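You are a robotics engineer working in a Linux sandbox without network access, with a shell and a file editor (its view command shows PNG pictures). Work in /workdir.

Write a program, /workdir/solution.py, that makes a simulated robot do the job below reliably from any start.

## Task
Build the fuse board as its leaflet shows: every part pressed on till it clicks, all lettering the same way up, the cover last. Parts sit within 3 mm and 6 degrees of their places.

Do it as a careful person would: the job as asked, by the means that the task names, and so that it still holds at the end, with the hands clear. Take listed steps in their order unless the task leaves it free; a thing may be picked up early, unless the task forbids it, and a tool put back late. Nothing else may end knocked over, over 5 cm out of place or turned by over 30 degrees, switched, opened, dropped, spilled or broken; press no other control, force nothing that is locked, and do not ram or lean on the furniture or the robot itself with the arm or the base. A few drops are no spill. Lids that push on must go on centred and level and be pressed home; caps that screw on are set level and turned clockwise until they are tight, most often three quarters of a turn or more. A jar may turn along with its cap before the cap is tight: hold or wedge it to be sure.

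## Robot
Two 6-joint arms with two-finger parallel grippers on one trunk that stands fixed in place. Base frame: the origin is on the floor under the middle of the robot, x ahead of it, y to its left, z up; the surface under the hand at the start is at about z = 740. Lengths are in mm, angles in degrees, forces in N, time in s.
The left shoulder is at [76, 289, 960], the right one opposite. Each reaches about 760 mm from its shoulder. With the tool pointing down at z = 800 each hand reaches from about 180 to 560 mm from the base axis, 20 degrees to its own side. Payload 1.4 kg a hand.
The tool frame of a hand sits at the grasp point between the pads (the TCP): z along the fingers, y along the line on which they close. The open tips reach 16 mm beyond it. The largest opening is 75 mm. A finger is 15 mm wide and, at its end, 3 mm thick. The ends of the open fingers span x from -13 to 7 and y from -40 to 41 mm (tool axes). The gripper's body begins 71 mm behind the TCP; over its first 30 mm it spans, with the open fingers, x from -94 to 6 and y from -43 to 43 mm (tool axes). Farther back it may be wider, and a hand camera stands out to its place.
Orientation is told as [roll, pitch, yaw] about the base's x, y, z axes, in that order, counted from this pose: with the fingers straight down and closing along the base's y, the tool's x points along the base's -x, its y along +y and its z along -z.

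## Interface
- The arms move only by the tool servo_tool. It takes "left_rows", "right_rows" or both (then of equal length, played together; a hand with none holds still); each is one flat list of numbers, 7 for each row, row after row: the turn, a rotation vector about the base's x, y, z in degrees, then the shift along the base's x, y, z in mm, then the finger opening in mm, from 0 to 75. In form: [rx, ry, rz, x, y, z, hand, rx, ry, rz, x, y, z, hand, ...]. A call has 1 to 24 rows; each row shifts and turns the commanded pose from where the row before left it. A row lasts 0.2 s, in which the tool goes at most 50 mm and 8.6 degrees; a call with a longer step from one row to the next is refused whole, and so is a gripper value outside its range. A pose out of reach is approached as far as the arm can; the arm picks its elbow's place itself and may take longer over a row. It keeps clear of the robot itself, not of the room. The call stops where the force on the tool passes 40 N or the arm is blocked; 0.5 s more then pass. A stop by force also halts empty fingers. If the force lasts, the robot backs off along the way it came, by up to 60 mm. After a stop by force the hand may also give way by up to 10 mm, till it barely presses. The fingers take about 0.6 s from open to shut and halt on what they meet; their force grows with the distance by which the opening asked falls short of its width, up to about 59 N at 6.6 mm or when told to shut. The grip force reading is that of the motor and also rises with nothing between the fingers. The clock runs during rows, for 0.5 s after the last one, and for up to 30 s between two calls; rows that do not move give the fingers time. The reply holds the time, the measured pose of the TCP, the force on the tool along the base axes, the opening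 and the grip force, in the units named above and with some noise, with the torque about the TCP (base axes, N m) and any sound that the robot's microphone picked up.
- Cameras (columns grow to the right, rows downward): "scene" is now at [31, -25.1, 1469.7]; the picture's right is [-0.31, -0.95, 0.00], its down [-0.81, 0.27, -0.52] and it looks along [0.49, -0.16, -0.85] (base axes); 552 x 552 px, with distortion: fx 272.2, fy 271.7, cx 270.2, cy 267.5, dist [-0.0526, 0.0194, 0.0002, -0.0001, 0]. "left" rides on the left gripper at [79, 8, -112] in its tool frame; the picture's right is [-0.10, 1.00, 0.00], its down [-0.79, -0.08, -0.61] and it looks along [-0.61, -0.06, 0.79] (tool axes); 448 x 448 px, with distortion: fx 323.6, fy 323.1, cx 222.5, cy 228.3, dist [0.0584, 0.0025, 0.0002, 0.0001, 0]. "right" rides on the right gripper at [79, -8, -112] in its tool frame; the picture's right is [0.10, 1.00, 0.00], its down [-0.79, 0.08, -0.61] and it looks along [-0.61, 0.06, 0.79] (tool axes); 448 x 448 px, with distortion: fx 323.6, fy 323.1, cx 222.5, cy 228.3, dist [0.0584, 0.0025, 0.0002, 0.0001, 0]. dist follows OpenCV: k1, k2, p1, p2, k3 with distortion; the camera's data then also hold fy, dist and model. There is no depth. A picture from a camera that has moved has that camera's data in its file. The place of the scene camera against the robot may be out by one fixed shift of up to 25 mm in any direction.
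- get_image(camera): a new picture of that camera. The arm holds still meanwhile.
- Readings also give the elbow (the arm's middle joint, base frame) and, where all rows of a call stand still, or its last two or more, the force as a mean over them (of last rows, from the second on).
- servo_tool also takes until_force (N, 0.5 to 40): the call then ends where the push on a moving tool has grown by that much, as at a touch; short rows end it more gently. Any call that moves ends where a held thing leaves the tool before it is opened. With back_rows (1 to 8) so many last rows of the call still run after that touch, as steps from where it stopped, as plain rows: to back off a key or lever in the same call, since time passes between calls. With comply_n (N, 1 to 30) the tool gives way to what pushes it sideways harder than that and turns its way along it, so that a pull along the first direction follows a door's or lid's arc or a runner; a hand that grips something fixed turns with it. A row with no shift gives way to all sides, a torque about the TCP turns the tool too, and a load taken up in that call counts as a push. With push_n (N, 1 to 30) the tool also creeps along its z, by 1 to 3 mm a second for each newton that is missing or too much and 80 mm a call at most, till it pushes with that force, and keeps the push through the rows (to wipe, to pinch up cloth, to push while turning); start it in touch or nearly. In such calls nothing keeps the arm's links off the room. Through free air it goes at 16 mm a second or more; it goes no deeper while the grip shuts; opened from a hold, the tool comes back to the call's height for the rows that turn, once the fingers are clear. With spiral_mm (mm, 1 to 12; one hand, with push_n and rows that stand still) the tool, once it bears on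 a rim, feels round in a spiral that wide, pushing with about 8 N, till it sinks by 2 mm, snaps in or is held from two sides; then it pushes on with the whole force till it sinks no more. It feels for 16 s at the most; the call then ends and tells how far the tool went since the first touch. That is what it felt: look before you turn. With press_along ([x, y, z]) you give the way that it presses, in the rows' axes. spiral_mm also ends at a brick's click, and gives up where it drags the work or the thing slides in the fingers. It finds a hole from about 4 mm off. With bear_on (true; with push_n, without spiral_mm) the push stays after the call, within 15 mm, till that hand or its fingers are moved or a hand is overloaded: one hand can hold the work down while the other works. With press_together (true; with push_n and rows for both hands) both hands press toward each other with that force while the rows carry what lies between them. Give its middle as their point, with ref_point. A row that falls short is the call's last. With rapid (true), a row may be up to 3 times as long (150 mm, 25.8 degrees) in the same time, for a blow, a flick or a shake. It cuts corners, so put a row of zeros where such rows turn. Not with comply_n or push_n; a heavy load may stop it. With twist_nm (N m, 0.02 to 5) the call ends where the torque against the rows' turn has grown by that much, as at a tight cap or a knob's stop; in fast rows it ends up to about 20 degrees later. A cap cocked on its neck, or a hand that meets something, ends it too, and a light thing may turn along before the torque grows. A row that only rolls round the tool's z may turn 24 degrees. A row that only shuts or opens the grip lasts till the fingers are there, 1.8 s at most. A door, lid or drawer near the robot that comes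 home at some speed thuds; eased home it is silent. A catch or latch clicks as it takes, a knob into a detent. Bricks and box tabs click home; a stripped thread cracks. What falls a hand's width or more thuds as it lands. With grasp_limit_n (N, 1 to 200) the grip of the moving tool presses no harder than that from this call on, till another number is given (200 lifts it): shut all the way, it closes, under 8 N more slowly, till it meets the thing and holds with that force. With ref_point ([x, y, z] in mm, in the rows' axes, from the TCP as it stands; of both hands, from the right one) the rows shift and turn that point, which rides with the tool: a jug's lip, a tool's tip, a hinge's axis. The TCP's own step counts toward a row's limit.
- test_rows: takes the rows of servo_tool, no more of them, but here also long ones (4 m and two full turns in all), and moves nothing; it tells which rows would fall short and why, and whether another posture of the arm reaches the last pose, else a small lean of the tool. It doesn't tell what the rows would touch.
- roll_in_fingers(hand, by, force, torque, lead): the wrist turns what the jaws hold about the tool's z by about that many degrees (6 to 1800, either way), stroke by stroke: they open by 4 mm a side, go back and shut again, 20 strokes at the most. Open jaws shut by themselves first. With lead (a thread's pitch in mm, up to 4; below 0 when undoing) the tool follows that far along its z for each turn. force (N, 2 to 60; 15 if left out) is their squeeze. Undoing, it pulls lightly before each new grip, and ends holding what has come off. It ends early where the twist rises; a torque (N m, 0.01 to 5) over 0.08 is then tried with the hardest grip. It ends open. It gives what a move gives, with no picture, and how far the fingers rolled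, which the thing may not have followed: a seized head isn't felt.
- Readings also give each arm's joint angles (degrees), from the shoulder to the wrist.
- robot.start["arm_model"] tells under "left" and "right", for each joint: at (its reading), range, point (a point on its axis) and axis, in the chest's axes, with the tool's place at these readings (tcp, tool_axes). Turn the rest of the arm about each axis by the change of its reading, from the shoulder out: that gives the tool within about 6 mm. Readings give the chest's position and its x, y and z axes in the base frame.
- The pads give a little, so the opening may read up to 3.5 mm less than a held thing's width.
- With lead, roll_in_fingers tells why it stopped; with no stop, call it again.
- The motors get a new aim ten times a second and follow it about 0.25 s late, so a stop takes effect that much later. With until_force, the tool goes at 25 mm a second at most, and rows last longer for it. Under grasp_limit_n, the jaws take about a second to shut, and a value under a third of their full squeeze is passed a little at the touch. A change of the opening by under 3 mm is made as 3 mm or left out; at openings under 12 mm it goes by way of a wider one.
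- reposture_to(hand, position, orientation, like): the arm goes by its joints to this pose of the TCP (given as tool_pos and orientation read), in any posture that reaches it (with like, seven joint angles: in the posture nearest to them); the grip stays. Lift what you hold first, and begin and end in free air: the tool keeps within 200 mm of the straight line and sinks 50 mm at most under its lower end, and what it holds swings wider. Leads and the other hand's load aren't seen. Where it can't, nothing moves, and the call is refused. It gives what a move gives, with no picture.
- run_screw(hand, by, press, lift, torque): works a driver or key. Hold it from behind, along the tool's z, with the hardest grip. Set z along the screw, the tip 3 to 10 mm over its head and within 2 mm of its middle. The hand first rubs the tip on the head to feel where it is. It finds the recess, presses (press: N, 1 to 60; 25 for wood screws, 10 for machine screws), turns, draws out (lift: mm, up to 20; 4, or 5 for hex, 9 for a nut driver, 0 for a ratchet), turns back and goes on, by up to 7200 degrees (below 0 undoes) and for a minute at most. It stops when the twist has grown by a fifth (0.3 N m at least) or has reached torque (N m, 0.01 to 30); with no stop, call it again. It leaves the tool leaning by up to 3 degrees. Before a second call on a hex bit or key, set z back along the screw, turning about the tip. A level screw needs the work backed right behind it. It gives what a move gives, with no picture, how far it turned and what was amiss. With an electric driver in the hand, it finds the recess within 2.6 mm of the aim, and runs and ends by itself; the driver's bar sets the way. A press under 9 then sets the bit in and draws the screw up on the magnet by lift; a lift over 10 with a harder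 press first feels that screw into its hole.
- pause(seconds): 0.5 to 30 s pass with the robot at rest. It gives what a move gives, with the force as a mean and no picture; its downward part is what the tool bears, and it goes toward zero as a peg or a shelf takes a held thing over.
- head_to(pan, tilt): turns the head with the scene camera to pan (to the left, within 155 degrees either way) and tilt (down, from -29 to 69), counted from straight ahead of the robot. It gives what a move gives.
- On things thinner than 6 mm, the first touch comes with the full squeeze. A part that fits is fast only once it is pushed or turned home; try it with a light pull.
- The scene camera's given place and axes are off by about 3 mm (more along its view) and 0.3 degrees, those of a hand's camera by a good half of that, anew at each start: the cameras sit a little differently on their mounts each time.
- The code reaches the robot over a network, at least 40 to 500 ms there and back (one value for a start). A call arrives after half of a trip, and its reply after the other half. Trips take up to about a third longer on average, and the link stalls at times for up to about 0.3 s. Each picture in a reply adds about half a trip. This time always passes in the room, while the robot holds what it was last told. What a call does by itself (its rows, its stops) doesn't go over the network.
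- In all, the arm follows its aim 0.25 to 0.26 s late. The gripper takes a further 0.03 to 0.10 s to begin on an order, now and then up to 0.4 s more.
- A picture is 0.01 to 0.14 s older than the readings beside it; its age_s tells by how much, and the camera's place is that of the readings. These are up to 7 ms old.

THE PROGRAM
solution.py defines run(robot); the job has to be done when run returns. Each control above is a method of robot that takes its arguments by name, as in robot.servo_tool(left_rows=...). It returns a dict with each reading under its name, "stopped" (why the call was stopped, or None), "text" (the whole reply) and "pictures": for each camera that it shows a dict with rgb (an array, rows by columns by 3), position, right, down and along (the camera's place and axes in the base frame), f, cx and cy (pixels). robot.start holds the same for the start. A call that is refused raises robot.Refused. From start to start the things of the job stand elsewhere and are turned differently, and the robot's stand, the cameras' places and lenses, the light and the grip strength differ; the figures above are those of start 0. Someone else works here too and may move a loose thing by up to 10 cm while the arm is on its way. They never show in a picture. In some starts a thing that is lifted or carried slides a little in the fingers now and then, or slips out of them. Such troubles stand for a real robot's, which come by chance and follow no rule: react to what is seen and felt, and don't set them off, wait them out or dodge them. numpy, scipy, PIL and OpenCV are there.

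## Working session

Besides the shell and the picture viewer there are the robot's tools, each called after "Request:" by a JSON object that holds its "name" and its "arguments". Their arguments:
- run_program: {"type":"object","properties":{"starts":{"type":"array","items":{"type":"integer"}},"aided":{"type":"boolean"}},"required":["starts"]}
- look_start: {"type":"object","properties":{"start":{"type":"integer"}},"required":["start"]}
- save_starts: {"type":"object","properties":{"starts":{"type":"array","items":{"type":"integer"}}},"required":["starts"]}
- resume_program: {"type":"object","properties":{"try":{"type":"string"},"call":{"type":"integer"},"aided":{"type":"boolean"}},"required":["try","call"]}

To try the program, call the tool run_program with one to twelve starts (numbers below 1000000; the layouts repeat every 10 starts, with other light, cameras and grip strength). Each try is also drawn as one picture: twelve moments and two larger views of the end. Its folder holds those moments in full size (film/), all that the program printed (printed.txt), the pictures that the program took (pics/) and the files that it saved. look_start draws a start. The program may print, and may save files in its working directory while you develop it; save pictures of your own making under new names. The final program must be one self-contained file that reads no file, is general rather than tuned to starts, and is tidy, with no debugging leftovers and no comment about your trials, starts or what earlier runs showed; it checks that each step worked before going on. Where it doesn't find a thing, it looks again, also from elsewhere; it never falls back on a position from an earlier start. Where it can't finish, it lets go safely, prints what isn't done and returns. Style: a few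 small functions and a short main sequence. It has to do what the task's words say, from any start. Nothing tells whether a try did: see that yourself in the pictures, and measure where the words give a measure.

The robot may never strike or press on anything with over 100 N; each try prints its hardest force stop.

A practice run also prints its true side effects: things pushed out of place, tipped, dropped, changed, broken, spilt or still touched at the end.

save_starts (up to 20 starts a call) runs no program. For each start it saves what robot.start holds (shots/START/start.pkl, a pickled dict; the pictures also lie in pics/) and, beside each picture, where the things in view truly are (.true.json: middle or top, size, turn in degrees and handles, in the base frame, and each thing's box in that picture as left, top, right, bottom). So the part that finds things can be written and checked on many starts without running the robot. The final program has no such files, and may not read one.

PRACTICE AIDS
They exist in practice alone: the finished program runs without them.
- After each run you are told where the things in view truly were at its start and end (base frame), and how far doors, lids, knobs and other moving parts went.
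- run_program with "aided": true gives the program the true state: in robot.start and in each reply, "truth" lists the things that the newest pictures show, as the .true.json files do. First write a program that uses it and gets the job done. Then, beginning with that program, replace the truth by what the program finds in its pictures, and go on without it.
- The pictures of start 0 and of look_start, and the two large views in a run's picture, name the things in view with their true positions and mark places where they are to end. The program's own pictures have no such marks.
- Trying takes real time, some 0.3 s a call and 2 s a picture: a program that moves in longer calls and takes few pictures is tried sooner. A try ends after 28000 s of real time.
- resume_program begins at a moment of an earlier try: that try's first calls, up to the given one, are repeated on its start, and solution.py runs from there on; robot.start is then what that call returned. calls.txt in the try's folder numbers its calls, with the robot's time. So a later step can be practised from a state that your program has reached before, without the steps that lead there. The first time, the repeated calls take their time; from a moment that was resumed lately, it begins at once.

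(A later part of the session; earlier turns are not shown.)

Request:
{"name": "run_program", "arguments": {"starts": [0], "aided": true}}

```text
start 0: the program ran to its end; ended at 35 s after 26 calls; force stops 0; side effects: none; picture: runs/003_start0/film.png
truly, at the start (base frame, mm): fuse board back middle [454.0, -106.0, 752.0], turned 174.0 degrees; blue neutral bar middle [355.0, -254.0, 746.0], turned 179.0 degrees; green earth bar middle [474.0, -263.0, 746.0], turned -151.0 degrees; main isolator middle [581.0, -471.0, 758.0], turned -115.0 degrees; fault current breaker middle [586.0, -358.0, 758.0], turned 96.0 degrees; yellow lever breaker middle [358.0, 87.0, 778.0], turned -67.0 degrees; blue lever breaker middle [517.0, 88.0, 778.0], turned -87.0 degrees; black lever breaker middle [508.0, 35.0, 778.0], turned -103.0 degrees; black lever breaker middle [382.0, 20.0, 778.0], turned -101.0 degrees; green lever breaker middle [594.0, 204.0, 778.0], turned -80.0 degrees; green lever breaker middle [441.0, 187.0, 778.0], turned -61.0 degrees; fuse board cover middle [370.0, -433.0, 771.0], turned -88.0 degrees; screw foot middle [405.0, 330.0, 766.0], turned -90.0 degrees; screw foot middle [485.0, 330.0, 766.0], turned -90.0 degrees; thick pine block middle [445.0, 370.0, 753.0], turned -90.0 degrees; screw foot middle [405.0, 410.0, 766.0], turned -90.0 degrees
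truly, at the end (base frame, mm): fuse board back middle [454.0, -106.0, 752.0], turned 174.0 degrees; blue neutral bar middle [355.0, -254.0, 746.0], turned 179.0 degrees; green earth bar middle [474.0, -263.0, 746.0], turned -151.0 degrees; main isolator middle [581.0, -471.0, 758.0], turned -115.0 degrees; fault current breaker middle [586.0, -358.0, 758.0], turned 96.0 degrees; yellow lever breaker middle [358.0, 87.0, 778.0], turned -67.0 degrees; blue lever breaker middle [517.0, 88.0, 778.0], turned -87.0 degrees; black lever breaker middle [508.0, 35.0, 778.0], turned -103.0 degrees; black lever breaker middle [382.0, 20.0, 778.0], turned -101.0 degrees; green lever breaker middle [594.0, 204.0, 778.0], turned -80.0 degrees; green lever breaker middle [441.0, 187.0, 778.0], turned -61.0 degrees; fuse board cover middle [370.0, -433.0, 771.0], turned -88.0 degrees; screw foot middle [405.0, 410.0, 766.0], turned -90.0 degrees; screw foot middle [405.0, 330.0, 766.0], turned -90.0 degrees; fuse board leaflet middle [753.0, -192.0, 873.0], turned -92.0 degrees; thick pine block middle [445.0, 370.0, 753.0], turned -90.0 degrees
, 'foot_top_z': [740.0, 816.0]}, {'name': 'black lever breaker', 'centre': [382.0, 20.0, 778.0], 'size': [18.0, 82.0, 76.0], 'yaw': -101.0, 'tilt': 0, 'foot_top_z': [740.0, 816.0]}, {'name': 'green lever breaker', 'centre': [594.0, 204.0, 778.0], 'size': [18.0, 82.0, 76.0], 'yaw': -80.0, 'tilt': 0, 'foot_top_z': [740.0, 816.0]}, {'name': 'green lever breaker', 'centre': [441.0, 187.0, 778.0], 'size': [18.0, 82.0, 76.0], 'yaw': -61.0, 'tilt': 0, 'foot_top_z': [740.0, 816.0]}, {'name': 'fuse board cover', 'centre': [370.0, -433.0, 771.0], 'size': [218.0, 162.0, 63.0], 'yaw': -88.0, 'tilt': 0, 'foot_top_z': [740.0, 803.0]}, {'name': 'screw foot',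 'centre': [405.0, 410.0, 766.0], 'size': [48.0, 48.0, 38.0], 'yaw': -90.0, 'tilt': 0, 'foot_top_z': [747.0, 785.0]}, {'name': 'screw foot', 'centre': [405.0, 330.0, 766.0], 'size': [48.0, 48.0, 38.0], 'yaw': -90.0, 'tilt': 0, 'foot_top_z': [747.0, 785.0]}, {'name': 'thick pine block', 'centre': [445.0, 370.0, 753.0], 'size': [120.0, 120.0, 27.0], 'yaw': -90.0, 'tilt': 0, 'foot_top_z': [740.0, 767.0]}, {'name': 'screw foot', 'centre': [485.0, 410.0, 766.0], 'size': [48.0, 48.0, 38.0], 'yaw': -90.0, 'tilt': 0, 'foot_top_z': [747.0, 785.0]}]
right cmd [ 620  -10 1010] [  0. -55.   0.] got [615.4, -8.5, 1010.9] [2.8, -53.9, -2.0] [-5.9, -4.0, -2.3] None [] 10.5
right cmd [590 -10 900] [  0. -50.   0.] got [583.1, -19.5, 872.9] [-4.4, -46.2, 3.5] [7.5, 5.2, -1.6] None [] 12.6
right cmd [ 620 -130 1010] [  0. -55.   0.] got [625.2, -130.1, 991.1] [-0.4, -54.7, -1.4] [2.4, 0.5, -2.6] None [] 14.8
right cmd [ 590 -130  900] [  0. -50.   0.] got [587.0, -139.5, 896.5] [-3.0, -48.5, 1.6] [4.1, 1.3, 1.2] None [] 17.0
right cmd [ 620 -250 1010] [  0. -55.   0.] got [623.7, -252.9, 988.3] [-0.4, -54.2, -1.6] [0.1, -0.7, -4.0] None [] 19.2
right cmd [ 590 -250  900] [  0. -50.   0.] got [587.6, -253.3, 906.7] [-0.8, -49.3, -0.2] [1.5, 0.1, 3.7] None [] 21.3
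right cmd [ 450 -106  900] [0. 0. 0.] got [454.9, -110.3, 903.9] [-0.4, -2.5, 1.0] [-11.9, -5.4, -2.9] None [] 24.2
right cmd [ 440 -106  860] [ 0. 15.  0.] got [442.5, -106.1, 874.6] [-0.2, 8.0, 0.1] [-10.9, -3.3, -2.4] None [] 26.1
right cmd [ 440 -106  860] [ 0. 15. 80.] got [441.5, -107.9, 875.6] [0.5, 8.0, 5.5] [-10.3, -4.8, -2.2] None [] 27.8
right cmd [ 350 -430  900] [ 0. 10.  0.] got [343.4, -432.7, 900.5] [2.8, 8.7, -71.8] [4.5, -4.0, -0.5] None [] 31.5
right cmd [ 560 -420  860] [0. 0. 0.] got [561.3, -429.5, 878.9] [16.2, 1.8, -71.1] [-12.9, 5.7, -1.6] None [] 34.2
```

```bash
cd /workdir && ls runs/003_start0 runs/003_start0/pics && cut -c1-400 runs/003_start0/printed.txt | head -90; cat runs/003_start0/calls.txt | cut -c1-200; cat runs/003_start0/pics/*right.json | tail -c 400
```

```text
runs/003_start0:
calls.txt
film
film.png
pics
printed.txt
solution.py

runs/003_start0/pics:
000_left.json
000_left.png
000_right.json
000_right.png
000_scene.json
000_scene.png
005_scene.json
005_scene.png
007_right.json
007_right.png
010_right.json
010_right.png
012_right.json
012_right.png
014_right.json
014_right.png
017_right.json
017_right.png
019_right.json
019_right.png
022_right.json
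022_right.png
024_right.json
024_right.png
026_right.json
026_right.png
029_right.json
029_right.png
031_right.json
031_right.png
left cmd [ 250  420 1000] [ 0.  0. 30.] got [248.7, 420.0, 997.7] [0.4, -1.2, 31.4] [-3.7, -4.2, -2.9] None [] 2.7
time: 2.7
left_tool_pos: [248.7, 420.0, 997.7]
left_orientation: [0.4, -1.2, 31.4]
left_ft_force: [-3.7, -4.2, -2.9]
left_wrist_torque: [0.04, -0.09, 0.08]
left_width: 75.1
left_grip_force: 0.0
left_joint angles: [-32.0, -2.0, 0.0, 102.4, 78.4, 90.4, -0.7]
left_elbow: [69.0, 306.1, 1224.1]
right_tool_pos: [346.2, -258.1, 954.4]
right_orientation: [1.2, -0.5, 0.4]
right_ft_force: [0.0, 0.6, -0.5]
right_wrist_torque: [-0.04, 0.05, 0.0]
right_width: 75.1
right_grip_force: 0.0
right_joint angles: [6.7, 12.9, 0.0, 96.0, 70.5, 88.9, 6.3]
right_elbow: [138.0, -290.9, 1216.9]
left joints allow a turn about the tool's z of: [120.0, -130.0]
chest position: [0.1, 0.1, 959.8]
chest axes: [[1.0, 0.0, 0.0], [0.0, 1.0, 0.0], [0.0, 0.0, 1.0]]
head pan, tilt: [-18.1, 58.7]
right cmd [ 250 -420 1000] [  0.   0. -30.] got [253.1, -417.7, 989.9] [0.4, 1.3, -30.9] [0.1, 0.3, -4.1] None [] 4.7
time: 6.1
left_tool_pos: [247.2, 420.0, 997.7]
left_orientation: [0.4, -0.8, 30.5]
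left_ft_force: [-3.3, -3.0, -4.1]
left_wrist_torque: [0.12, -0.05, 0.05]
left_width: 75.1
left_grip_force: 0.1
left_joint angles: [-32.1, -1.9, 0.0, 102.3, 78.8, 90.4, -1.6]
left_elbow: [69.0, 306.1, 1224.1]
right_tool_pos: [251.6, -418.1, 990.7]
right_orientation: [0.4, 1.5, -30.5]
right_ft_force: [0.6, -0.5, -5.1]
right_wrist_torque: [0.01, -0.1, -0.08]
right_width: 75.1
right_grip_force: 0.0
right_joint angles: [-31.7, 0.7, 0.0, 101.7, 79.1, 89.6, -1.2]
right_elbow: [80.0, -312.1, 1224.0]
chest position: [0.1, 0.1, 959.8]
chest axes: [[1.0, 0.0, 0.0], [0.0, 1.0, 0.0], [0.0, 0.0, 1.0]]
head pan, tilt: [-12.0, 50.0]
taken
dict_keys(['stopped', 'text', 'taken', 'truth', 'pictures'])
[{'name': 'fuse board back', 'centre': [454.0, -106.0, 752.0], 'size': [218.0, 162.0, 24.0], 'yaw': 174.0, 'tilt': 0, 'foot_top_z': [740.0, 764.0]}, {'name': 'blue neutral bar', 'centre': [355.0, -254.0, 746.0], 'size': [56.0, 12.0, 28.0], 'yaw': 179.0, 'tilt': 90, 'foot_top_z': [740.0, 752.0]}, {'name': 'green earth bar', 'centre': [474.0, -263.0, 746.0], 'size': [56.0, 12.0, 28.0], 'yaw': -151.0
right cmd [ 620  -10 1010] [  0. -55.   0.] got [615.4, -8.5, 1010.9] [2.8, -53.9, -2.0] [-5.9, -4.0, -2.3] None [] 10.5
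right cmd [590 -10 900] [  0. -50.   0.] got [583.1, -19.5, 872.9] [-4.4, -46.2, 3.5] [7.5, 5.2, -1.6] None [] 12.6
right cmd [ 620 -130 1010] [  0. -55.   0.] got [625.2, -130.1, 991.1] [-0.4, -54.7, -1.4] [2.4, 0.5, -2.6] None [] 14.8
right cmd [ 590 -130  900] [  0. -50.   0.] got [587.0, -139.5, 896.5] [-3.0, -48.5, 1.6] [4.1, 1.3, 1.2] None [] 17.0
right cmd [ 620 -250 1010] [  0. -55.   0.] got [623.7, -252.9, 988.3] [-0.4, -54.2, -1.6] [0.1, -0.7, -4.0] None [] 19.2
right cmd [ 590 -250  900] [  0. -50.   0.] got [587.6, -253.3, 906.7] [-0.8, -49.3, -0.2] [1.5, 0.1, 3.7] None [] 21.3
right cmd [ 450 -106  900] [0. 0. 0.] got [454.9, -110.3, 903.9] [-0.4, -2.5, 1.0] [-11.9, -5.4, -2.9] None [] 24.2
right cmd [ 440 -106  860] [ 0. 15.  0.] got [442.5, -106.1, 874.6] [-0.2, 8.0, 0.1] [-10.9, -3.3, -2.4] None [] 26.1
right cmd [ 440 -106  860] [ 0. 15. 80.] got [441.5, -107.9, 875.6] [0.5, 8.0, 5.5] [-10.3, -4.8, -2.2] None [] 27.8
right cmd [ 350 -430  900] [ 0. 10.  0.] got [343.4, -432.7, 900.5] [2.8, 8.7, -71.8] [4.5, -4.0, -0.5] None [] 31.5
right cmd [ 560 -420  860] [0. 0. 0.] got [561.3, -429.5, 878.9] [16.2, 1.8, -71.1] [-12.9, 5.7, -1.6] None [] 34.2
1 2.7 s servo_tool
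2 4.7 s servo_tool
3 6.1 s head_to
4 6.4 s get_image
5 10.5 s servo_tool
6 10.8 s get_image
7 12.6 s servo_tool
8 12.9 s get_image
9 14.8 s servo_tool
10 15.2 s get_image
11 17.0 s servo_tool
12 17.3 s get_image
13 19.2 s servo_tool
14 19.5 s get_image
15 21.3 s servo_tool
16 21.6 s get_image
17 24.2 s servo_tool
18 24.6 s get_image
19 26.1 s servo_tool
20 26.4 s get_image
21 27.8 s servo_tool
22 28.1 s get_image
23 31.5 s servo_tool
24 31.9 s get_image
25 34.2 s servo_tool
26 34.5 s get_image
": 323.6, "cx": 222.5, "cy": 228.3, "fy": 323.1, "dist": [0.0584, 0.0025, 0.0002, 0.0001, 0], "model": "radial", "age_s": 0.025}{"position": [499.1, -369.7, 985.5], "right": [0.8821, 0.3875, 0.268], "down": [0.1758, -0.7986, 0.5757], "along": [0.437, -0.4607, -0.7726], "f": 323.6, "cx": 222.5, "cy": 228.3, "fy": 323.1, "dist": [0.0584, 0.0025, 0.0002, 0.0001, 0], "model": "radial", "age_s": 0.042}
```

View /workdir/runs/003_start0/film.png

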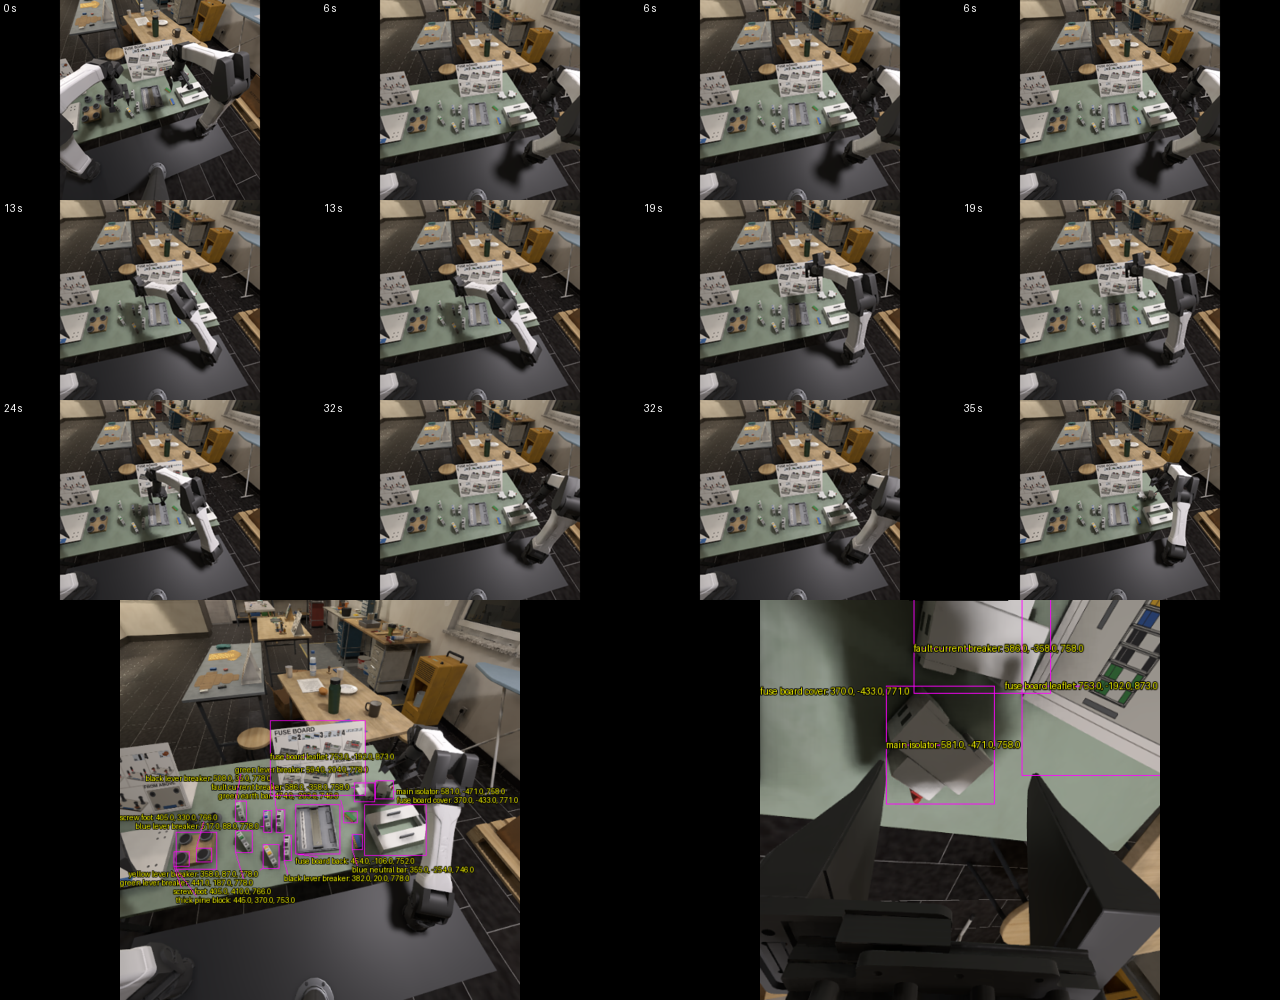

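```bash
cd /workdir && cat > mont.py <<'EOF'
import cv2,sys,numpy as np
def mont(files,out,cols=3,scale=1.0,rot=True,label=True):
    ims=[]
    for f in files:
        im=cv2.imread(f)
        if rot and 'scene' not in f: im=im[::-1,::-1].copy()
        im=cv2.resize(im,(int(448*scale),int(448*scale)),interpolation=cv2.INTER_CUBIC)
        if label: cv2.putText(im,f.split('/')[-1][:-4],(3,14),0,0.5,(0,255,255),1)
        ims.append(im)
    while len(ims)%cols: ims.append(np.zeros_like(ims[0]))
    cv2.imwrite(out,np.vstack([np.hstack(ims[i:i+cols]) for i in range(0,len(ims),cols)]))
if __name__=='__main__':
    mont(sys.argv[4:],'m.png',int(sys.argv[1]),float(sys.argv[2]),int(sys.argv[3]))
EOF
P=runs/003_start0/pics; python3 mont.py 3 1.4 1 $P/007_right.png $P/012_right.png $P/017_right.png $P/010_right.png $P/014_right.png $P/019_right.png
```

```text
(no output)
```

View /workdir/m.png

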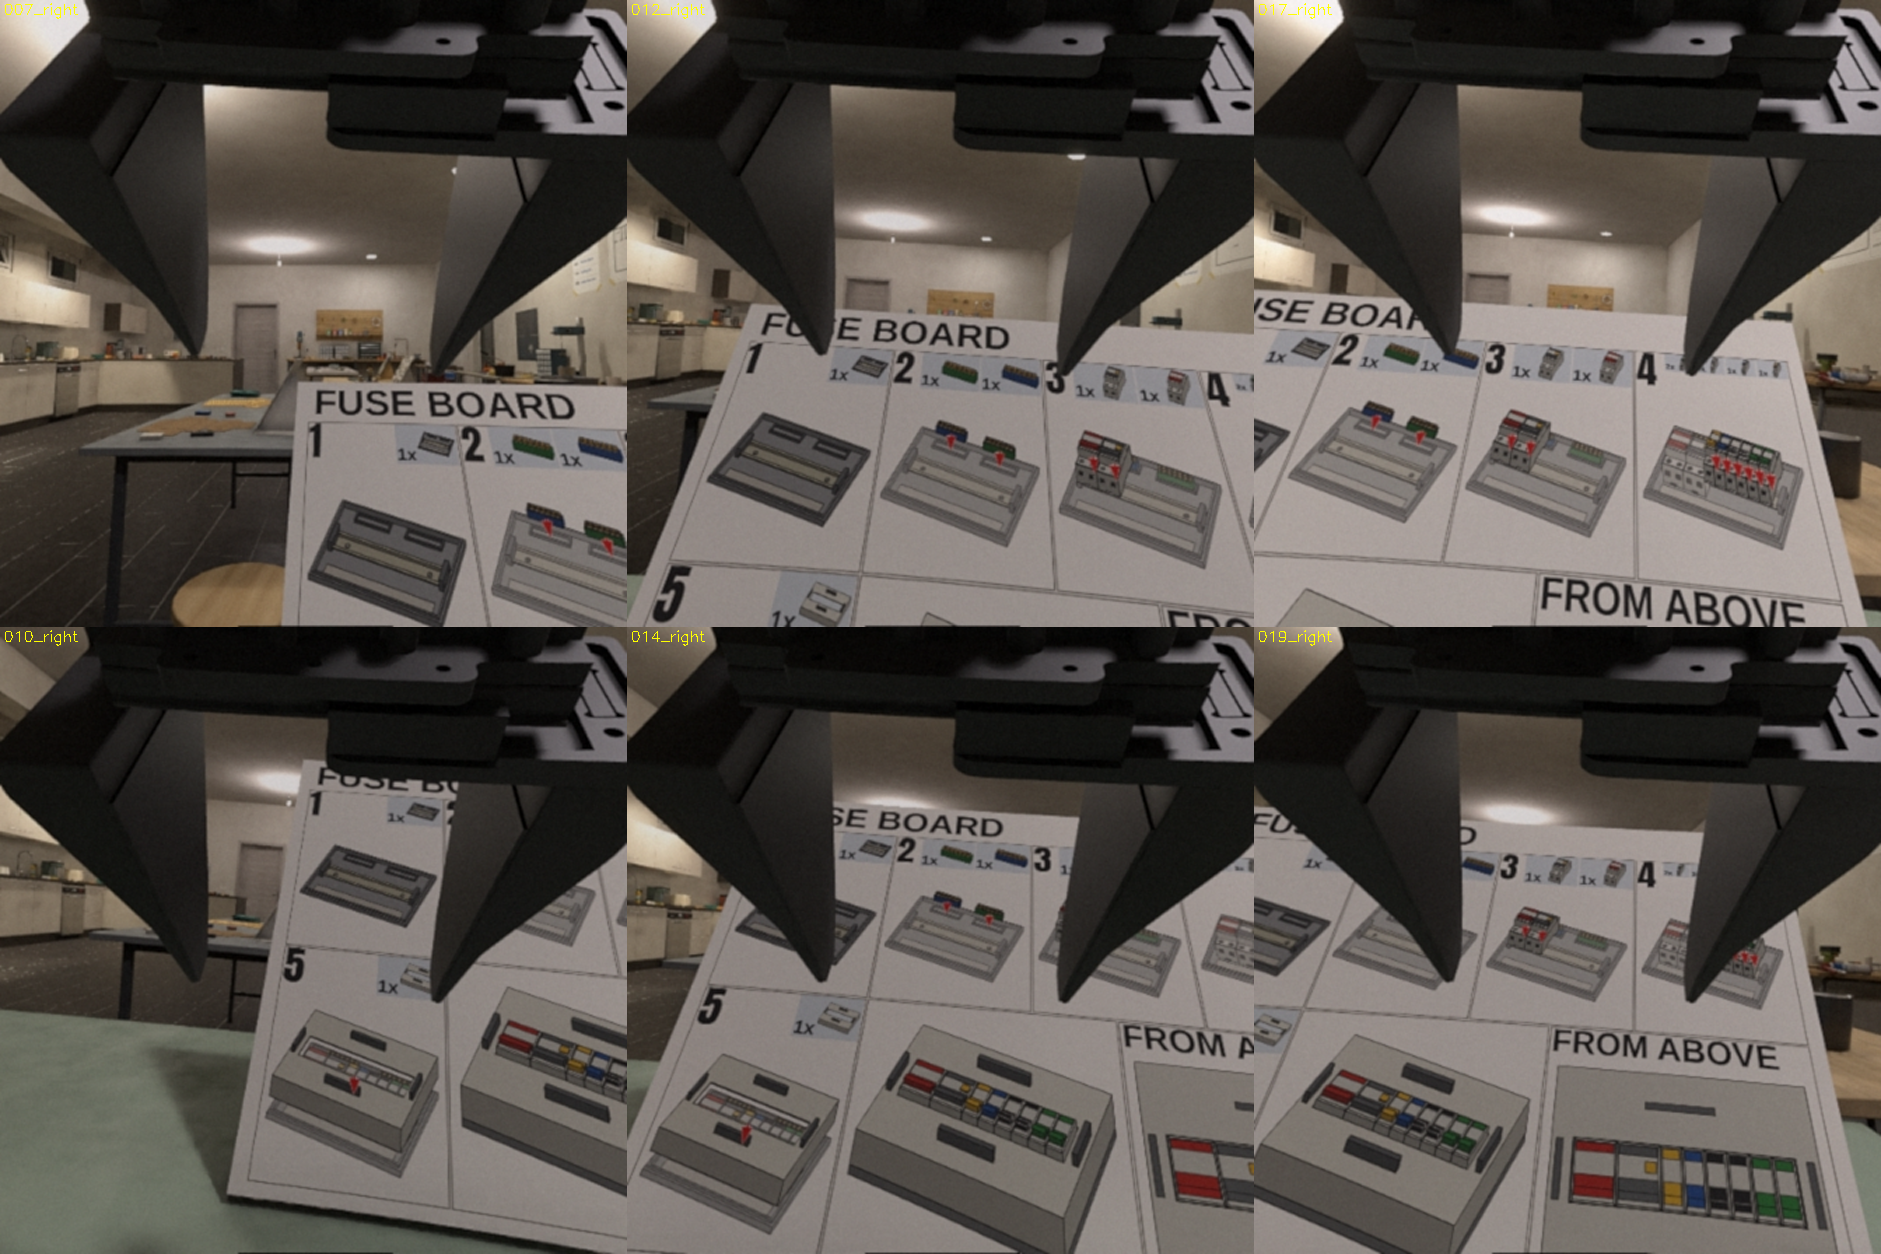

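```bash
cd /workdir && P=runs/003_start0/pics; python3 mont.py 2 2 1 $P/022_right.png $P/024_right.png $P/029_right.png $P/031_right.png; python3 -c "
import cv2
im=cv2.imread('$P/005_scene.png')[150:420,60:480]
cv2.imwrite('m2.png',cv2.resize(im,None,fx=4,fy=4,interpolation=cv2.INTER_CUBIC))"
```

```text
(no output)
```

View /workdir/m.png

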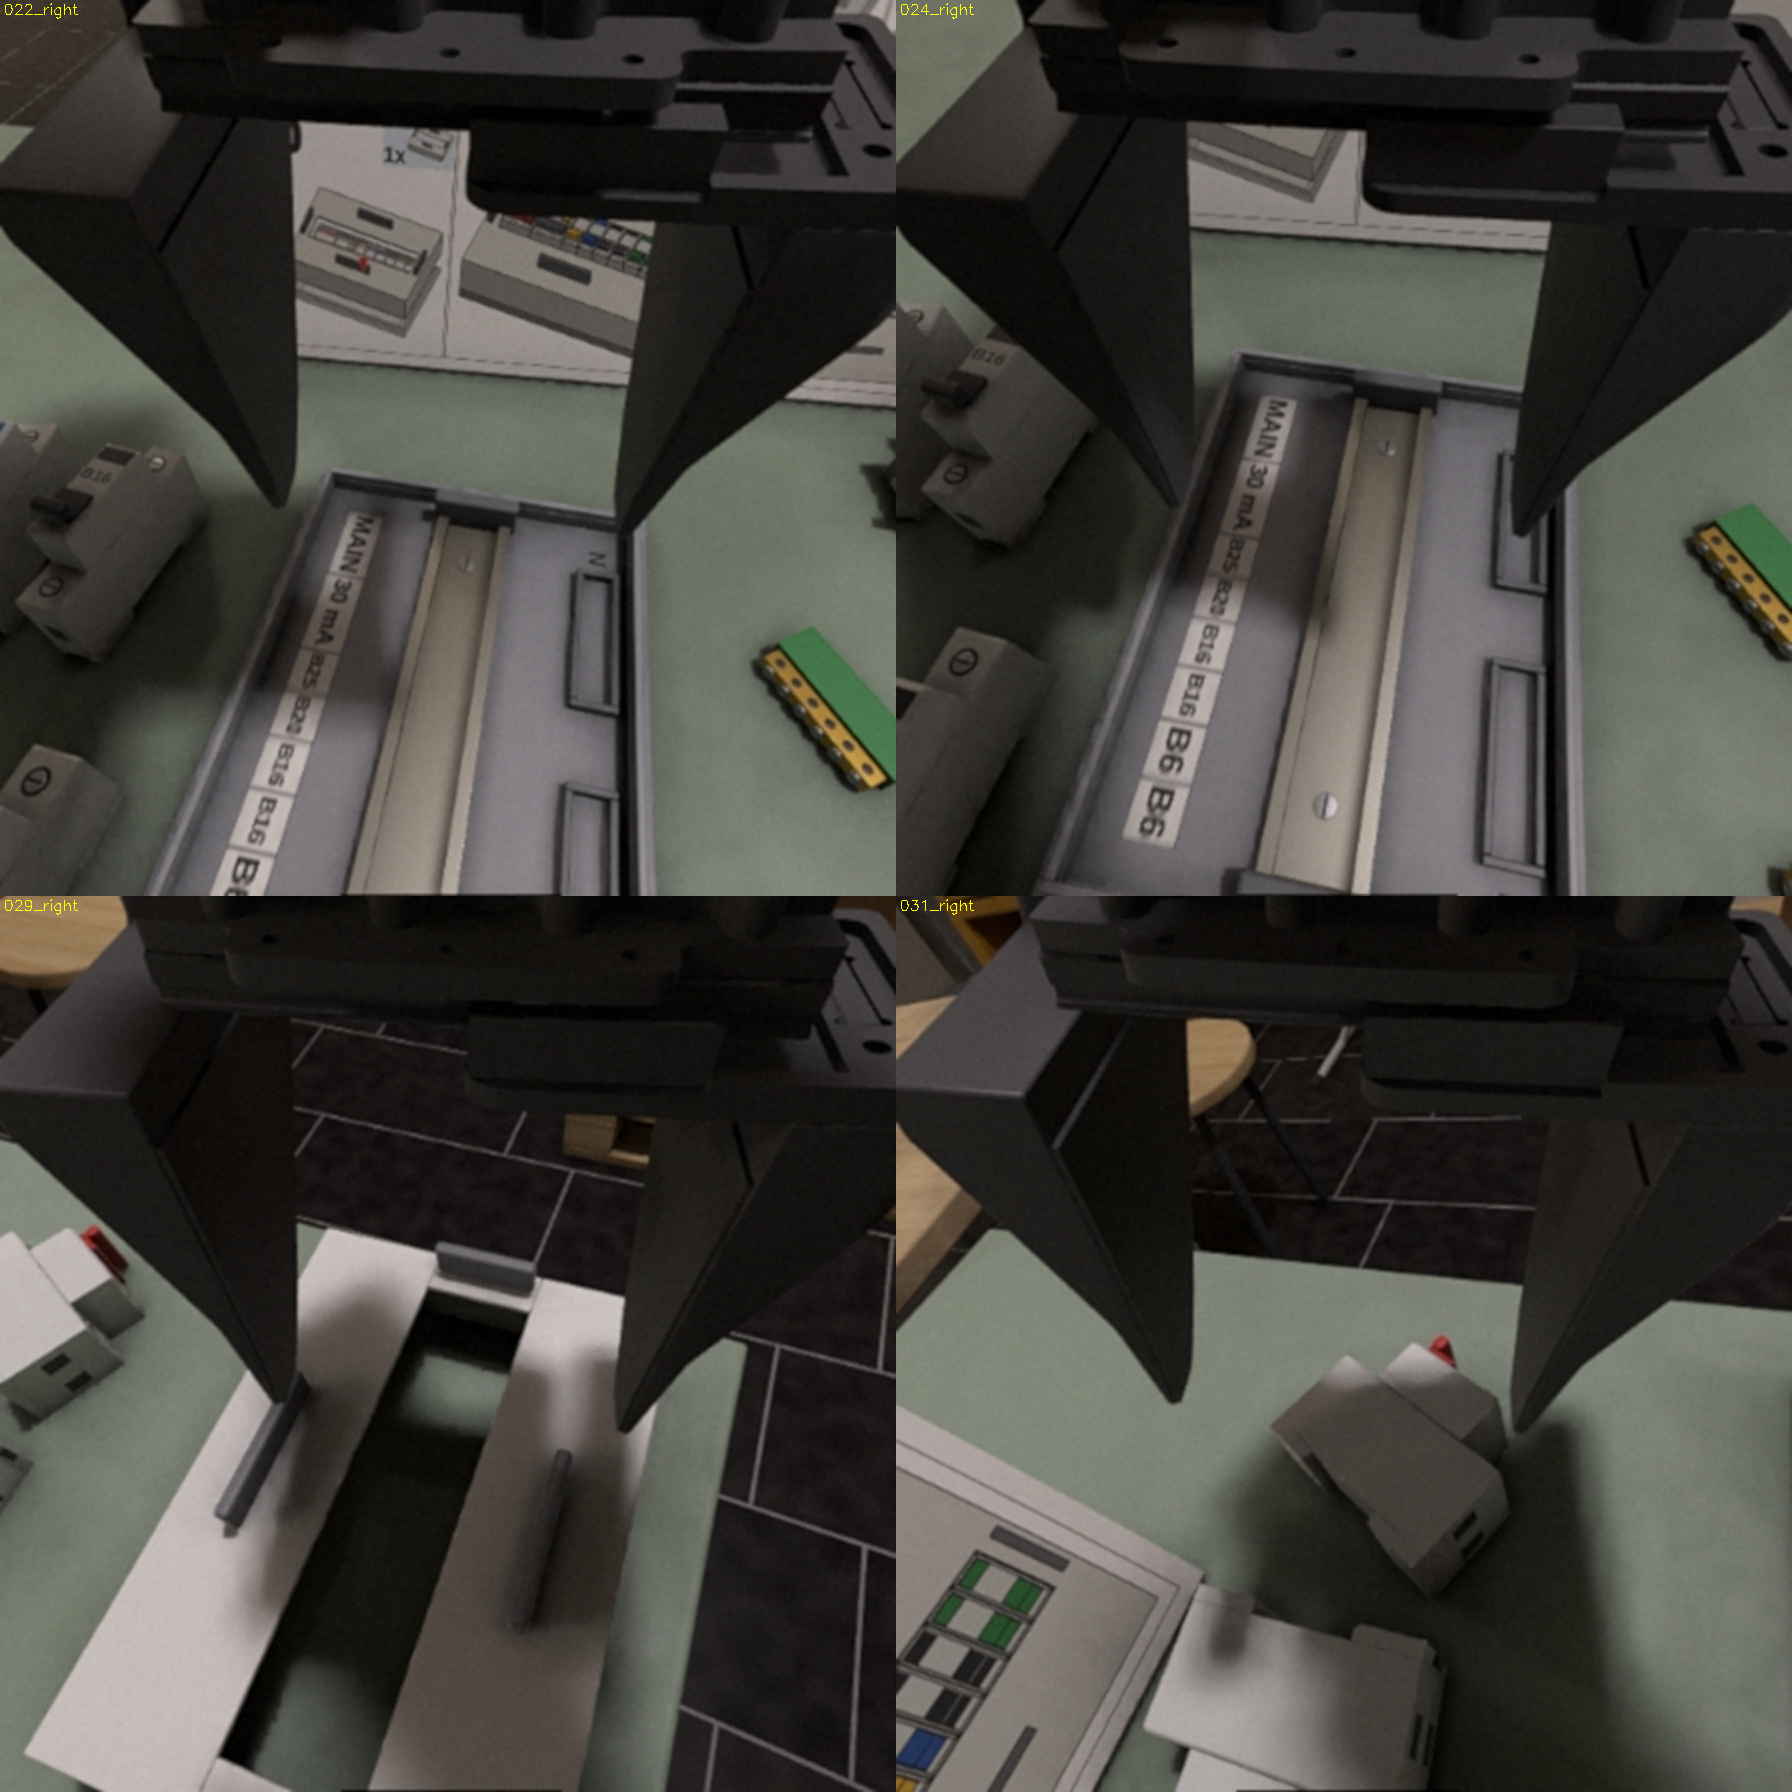

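View /workdir/m2.png

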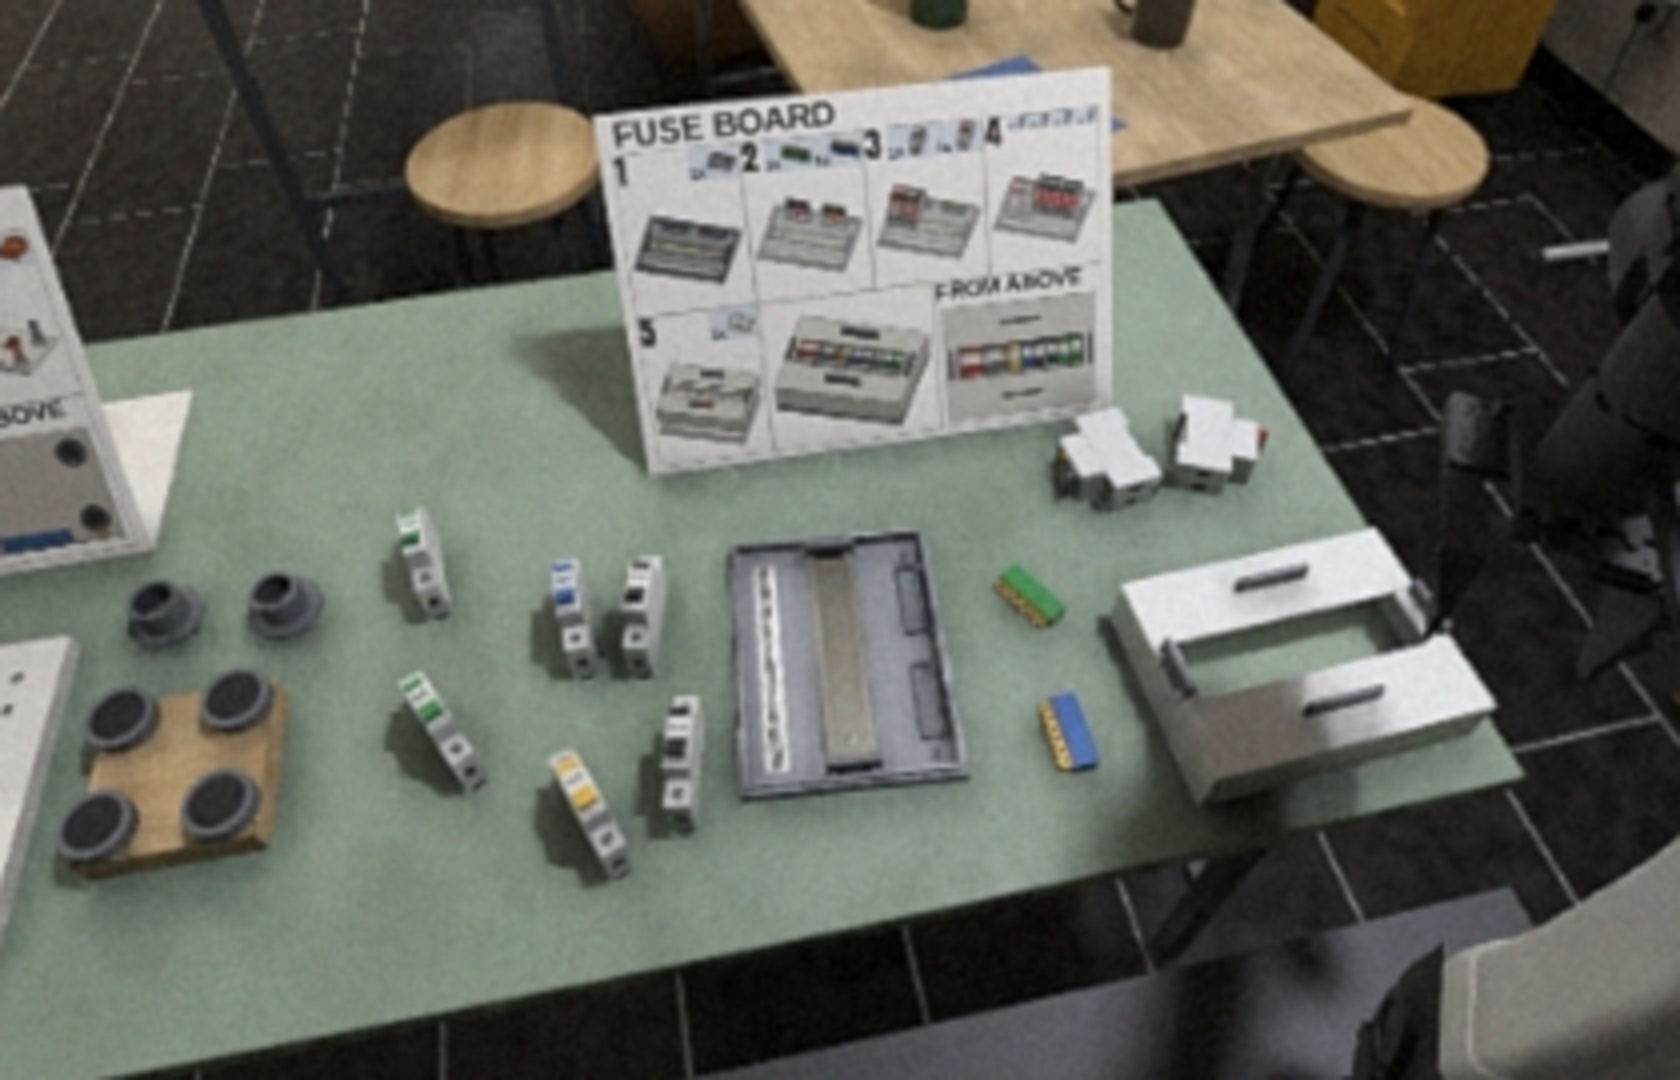

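```bash
cd /workdir && cat > kin0.py <<'EOF'
import numpy as np, pickle
from scipy.spatial.transform import Rotation as Rot
R0=np.diag([-1.,1,-1])
def rpy(r,p,y): return Rot.from_euler('xyz',[r,p,y],degrees=True).as_matrix()@R0
def fk(m,q,chest=(0,0,960)):
    T=np.eye(4)
    for i in range(7):
        a=np.array(m['axis'][i]);
        if not a.any(): continue
        a=a/np.linalg.norm(a)
        R=Rot.from_rotvec(a*np.radians(q[i]-m['at'][i])).as_matrix();p=np.array(m['point'][i])
        E=np.eye(4);E[:3,:3]=R;E[:3,3]=p-R@p;T=T@E
    E=np.eye(4);E[:3,:3]=np.array(m['tool_axes']).T;E[:3,3]=m['tcp']
    T=T@E;T[:3,3]+=chest
    return T
if __name__=='__main__':
    np.set_printoptions(precision=2,suppress=True,linewidth=150)
    ds=[pickle.load(open(f'shots/{s}/start.pkl','rb')) for s in range(20)]
    for side in ('left','right'):
        m=ds[0]['arm_model'][side]
        for d in ds[:10]:
            T=fk(m,d['arm_model'][side]['at'])
            print(side,T[:3,3]-d[side+'_tool_pos'],Rot.from_matrix(T[:3,:3]@rpy(*d[side+'_orientation']).T).as_rotvec(degrees=True), d['chest position'])
        # zero-config description
        for d in ds[:3]:
          m=d['arm_model'][side]
          q=[0,0,0,90,90,90,0];T=np.eye(4)
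          for i in range(7):
            a=np.array(m['axis'][i])
            if not a.any(): continue
            p=np.array(m['point'][i])
            print(i,T[:3,:3]@a,T[:3,:3]@p+T[:3,3])
            R=Rot.from_rotvec(a/np.linalg.norm(a)*np.radians(q[i]-m['at'][i])).as_matrix()
            E=np.eye(4);E[:3,:3]=R;E[:3,3]=p-R@p;T=T@E
          print(fk(m,q,(0,0,0)))
    for s,d in enumerate(ds):
        print(s,{c:(p['f'],p['cx'],p['cy'],p['dist'][0]) for c,p in d['pictures'].items()})
EOF
python3 kin0.py
```

```text
left [-0.1  0.   0. ] [-0.02  0.01 -0.05] [0.1, 0.1, 959.8]
left [-0.06 -0.05 -0.04] [ 0.    0.   -0.02] [0.0, -0.1, 960.0]
left [-0.08 -0.1  -0.06] [0.   0.01 0.05] [-0.0, -0.0, 960.1]
left [-0.04 -0.23 -0.06] [-0.05  0.05 -0.03] [0.0, -0.2, 960.0]
left [-0.    0.1   0.15] [-0.04  0.04 -0.04] [-0.1, 0.1, 959.9]
left [-0.1  -0.07  0.13] [0.04 0.05 0.01] [0.1, 0.2, 959.9]
left [-0.03 -0.    0.01] [ 0.02  0.01 -0.01] [0.0, 0.1, 960.0]
left [ 0.16 -0.04  0.06] [-0.02  0.03 -0.04] [-0.1, -0.0, 960.0]
left [ 0.03 -0.11  0.02] [-0.05  0.02 -0.02] [0.0, -0.2, 960.1]
left [-0.23  0.05  0.06] [-0.    0.03  0.02] [-0.0, 0.1, 960.1]
0 [ 0.  0. -1.] [ 60.  300.  -40.9]
1 [0. 1. 0.] [ 79.97 299.93   0.  ]
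3 [ 0.  1. -0.] [ 79.96 299.97 263.98]
4 [ 0.  1. -0.] [325.   299.93 324.  ]
5 [ 1. -0. -0.] [364.46 299.96 250.  ]
6 [0. 0. 1.] [324.94 299.99 214.68]
[[ -1.     0.    -0.   280.91]
 [  0.     1.    -0.   299.94]
 [  0.    -0.    -1.    83.7 ]
 [  0.     0.     0.     1.  ]]
0 [ 0.  0. -1.] [ 60.  300.  -40.9]
1 [-0.  1.  0.] [ 80.02 300.01   0.  ]
3 [-0.  1. -0.] [ 80.   299.94 263.97]
4 [-0.  1. -0.] [325.   299.95 324.01]
5 [ 1.  0. -0.] [364.54 300.05 250.  ]
6 [0. 0. 1.] [325.05 300.03 214.65]
[[ -1.    -0.    -0.   280.98]
 [ -0.     1.    -0.   299.94]
 [  0.    -0.    -1.    83.64]
 [  0.     0.     0.     1.  ]]
0 [ 0.  0. -1.] [ 60.  300.  -40.9]
1 [-0.  1.  0.] [ 79.98 299.92  -0.  ]
3 [-0.  1. -0.] [ 80.07 299.97 264.  ]
4 [-0.  1. -0.] [324.96 299.97 324.  ]
5 [ 1. -0. -0.] [364.5  299.99 249.97]
6 [0. 0. 1.] [325.05 300.01 214.69]
[[ -1.     0.    -0.   280.99]
 [  0.     1.    -0.   300.02]
 [  0.    -0.    -1.    83.66]
 [  0.     0.     0.     1.  ]]
right [-0.1 -0.1  0.1] [ 0.04 -0.01  0.01] [0.1, 0.1, 959.8]
right [ 0.02 -0.05  0.21] [ 0.    0.04 -0.04] [0.0, -0.1, 960.0]
right [ 0.09 -0.06  0.16] [-0.04  0.02  0.01] [-0.0, -0.0, 960.1]
right [-0.24 -0.16  0.29] [ 0.01 -0.05 -0.04] [0.0, -0.2, 960.0]
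right [ 0.07 -0.05 -0.15] [-0.03 -0.05  0.02] [-0.1, 0.1, 959.9]
right [-0.12  0.13  0.21] [-0.04 -0.    0.03] [0.1, 0.2, 959.9]
right [-0.12  0.06 -0.02] [ 0.02 -0.01  0.01] [0.0, 0.1, 960.0]
right [-0.05  0.06 -0.04] [ 0.03  0.03 -0.04] [-0.1, -0.0, 960.0]
right [0.1  0.01 0.04] [-0.01  0.02  0.02] [0.0, -0.2, 960.1]
right [-0.22 -0.19  0.1 ] [ 0.03  0.05 -0.03] [-0.0, 0.1, 960.1]
0 [0. 0. 1.] [  60.  -300.   -40.9]
1 [-0.  1.  0.] [  80.04 -299.96    0.  ]
3 [-0.  1. -0.] [  79.94 -299.96  264.01]
4 [-0.  1.  0.] [ 325.03 -300.    324.03]
5 [-1. -0. -0.] [ 364.49 -300.04  250.09]
6 [ 0.  0. -1.] [ 325.01 -300.    214.71]
[[  -1.      0.      0.    280.97]
 [  -0.      1.      0.   -299.98]
 [  -0.      0.     -1.     83.77]
 [   0.      0.      0.      1.  ]]
0 [0. 0. 1.] [  60.  -300.   -40.9]
1 [0. 1. 0.] [  80.   -300.02   -0.  ]
3 [0. 1. 0.] [  80.04 -299.97  263.99]
4 [ 0.  1. -0.] [ 324.97 -300.    323.92]
5 [-1.  0. -0.] [ 364.57 -299.98  249.94]
6 [ 0. -0. -1.] [ 325.03 -300.02  214.72]
[[  -1.      0.      0.    281.06]
 [   0.      1.     -0.   -300.03]
 [  -0.     -0.     -1.     83.64]
 [   0.      0.      0.      1.  ]]
0 [0. 0. 1.] [  60.  -300.   -40.9]
1 [0. 1. 0.] [  80.04 -299.94    0.  ]
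3 [0. 1. 0.] [  79.98 -300.03  263.98]
4 [0. 1. 0.] [ 324.98 -299.92  323.96]
5 [-1.  0.  0.] [ 364.42 -300.03  249.94]
6 [-0. -0. -1.] [ 324.95 -299.95  214.66]
[[  -1.      0.     -0.    280.99]
 [   0.      1.     -0.   -299.97]
 [   0.     -0.     -1.     83.71]
 [   0.      0.      0.      1.  ]]
0 {'scene': (272.2, 270.2, 267.5, np.float64(-0.0526)), 'right': (323.6, 222.5, 228.3, np.float64(0.0584)), 'left': (323.6, 222.5, 228.3, np.float64(0.0584))}
1 {'scene': (240.4, 270.2, 267.5, np.float64(-0.0526)), 'right': (323.6, 222.5, 228.3, np.float64(0.0584)), 'left': (323.6, 222.5, 228.3, np.float64(0.0584))}
2 {'scene': (234.2, 270.2, 267.5, np.float64(-0.0526)), 'right': (323.6, 222.5, 228.3, np.float64(0.0584)), 'left': (323.6, 222.5, 228.3, np.float64(0.0584))}
3 {'scene': (286.2, 270.2, 267.5, np.float64(-0.0526)), 'right': (323.6, 222.5, 228.3, np.float64(0.0584)), 'left': (323.6, 222.5, 228.3, np.float64(0.0584))}
4 {'scene': (278.3, 270.2, 267.5, np.float64(-0.0526)), 'right': (323.6, 222.5, 228.3, np.float64(0.0584)), 'left': (323.6, 222.5, 228.3, np.float64(0.0584))}
5 {'scene': (262.2, 270.2, 267.5, np.float64(-0.0526)), 'right': (323.6, 222.5, 228.3, np.float64(0.0584)), 'left': (323.6, 222.5, 228.3, np.float64(0.0584))}
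6 {'scene': (252.9, 270.2, 267.5, np.float64(-0.0526)), 'right': (323.6, 222.5, 228.3, np.float64(0.0584)), 'left': (323.6, 222.5, 228.3, np.float64(0.0584))}
7 {'scene': (282.1, 270.2, 267.5, np.float64(-0.0526)), 'right': (323.6, 222.5, 228.3, np.float64(0.0584)), 'left': (323.6, 222.5, 228.3, np.float64(0.0584))}
8 {'scene': (241.0, 270.2, 267.5, np.float64(-0.0526)), 'right': (323.6, 222.5, 228.3, np.float64(0.0584)), 'left': (323.6, 222.5, 228.3, np.float64(0.0584))}
9 {'scene': (304.5, 270.2, 267.5, np.float64(-0.0526)), 'right': (323.6, 222.5, 228.3, np.float64(0.0584)), 'left': (323.6, 222.5, 228.3, np.float64(0.0584))}
10 {'scene': (277.4, 270.2, 267.5, np.float64(-0.0526)), 'right': (323.6, 222.5, 228.3, np.float64(0.0584)), 'left': (323.6, 222.5, 228.3, np.float64(0.0584))}
11 {'scene': (240.3, 270.2, 267.5, np.float64(-0.0526)), 'right': (323.6, 222.5, 228.3, np.float64(0.0584)), 'left': (323.6, 222.5, 228.3, np.float64(0.0584))}
12 {'scene': (273.8, 270.2, 267.5, np.float64(-0.0526)), 'right': (323.6, 222.5, 228.3, np.float64(0.0584)), 'left': (323.6, 222.5, 228.3, np.float64(0.0584))}
13 {'scene': (308.3, 270.2, 267.5, np.float64(-0.0526)), 'right': (323.6, 222.5, 228.3, np.float64(0.0584)), 'left': (323.6, 222.5, 228.3, np.float64(0.0584))}
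14 {'scene': (226.2, 270.2, 267.5, np.float64(-0.0526)), 'right': (323.6, 222.5, 228.3, np.float64(0.0584)), 'left': (323.6, 222.5, 228.3, np.float64(0.0584))}
15 {'scene': (254.7, 270.2, 267.5, np.float64(-0.0526)), 'right': (323.6, 222.5, 228.3, np.float64(0.0584)), 'left': (323.6, 222.5, 228.3, np.float64(0.0584))}
16 {'scene': (275.9, 270.2, 267.5, np.float64(-0.0526)), 'right': (323.6, 222.5, 228.3, np.float64(0.0584)), 'left': (323.6, 222.5, 228.3, np.float64(0.0584))}
17 {'scene': (303.3, 270.2, 267.5, np.float64(-0.0526)), 'right': (323.6, 222.5, 228.3, np.float64(0.0584)), 'left': (323.6, 222.5, 228.3, np.float64(0.0584))}
18 {'scene': (306.5, 270.2, 267.5, np.float64(-0.0526)), 'right': (323.6, 222.5, 228.3, np.float64(0.0584)), 'left': (323.6, 222.5, 228.3, np.float64(0.0584))}
19 {'scene': (273.1, 270.2, 267.5, np.float64(-0.0526)), 'right': (323.6, 222.5, 228.3, np.float64(0.0584)), 'left': (323.6, 222.5, 228.3, np.float64(0.0584))}
```

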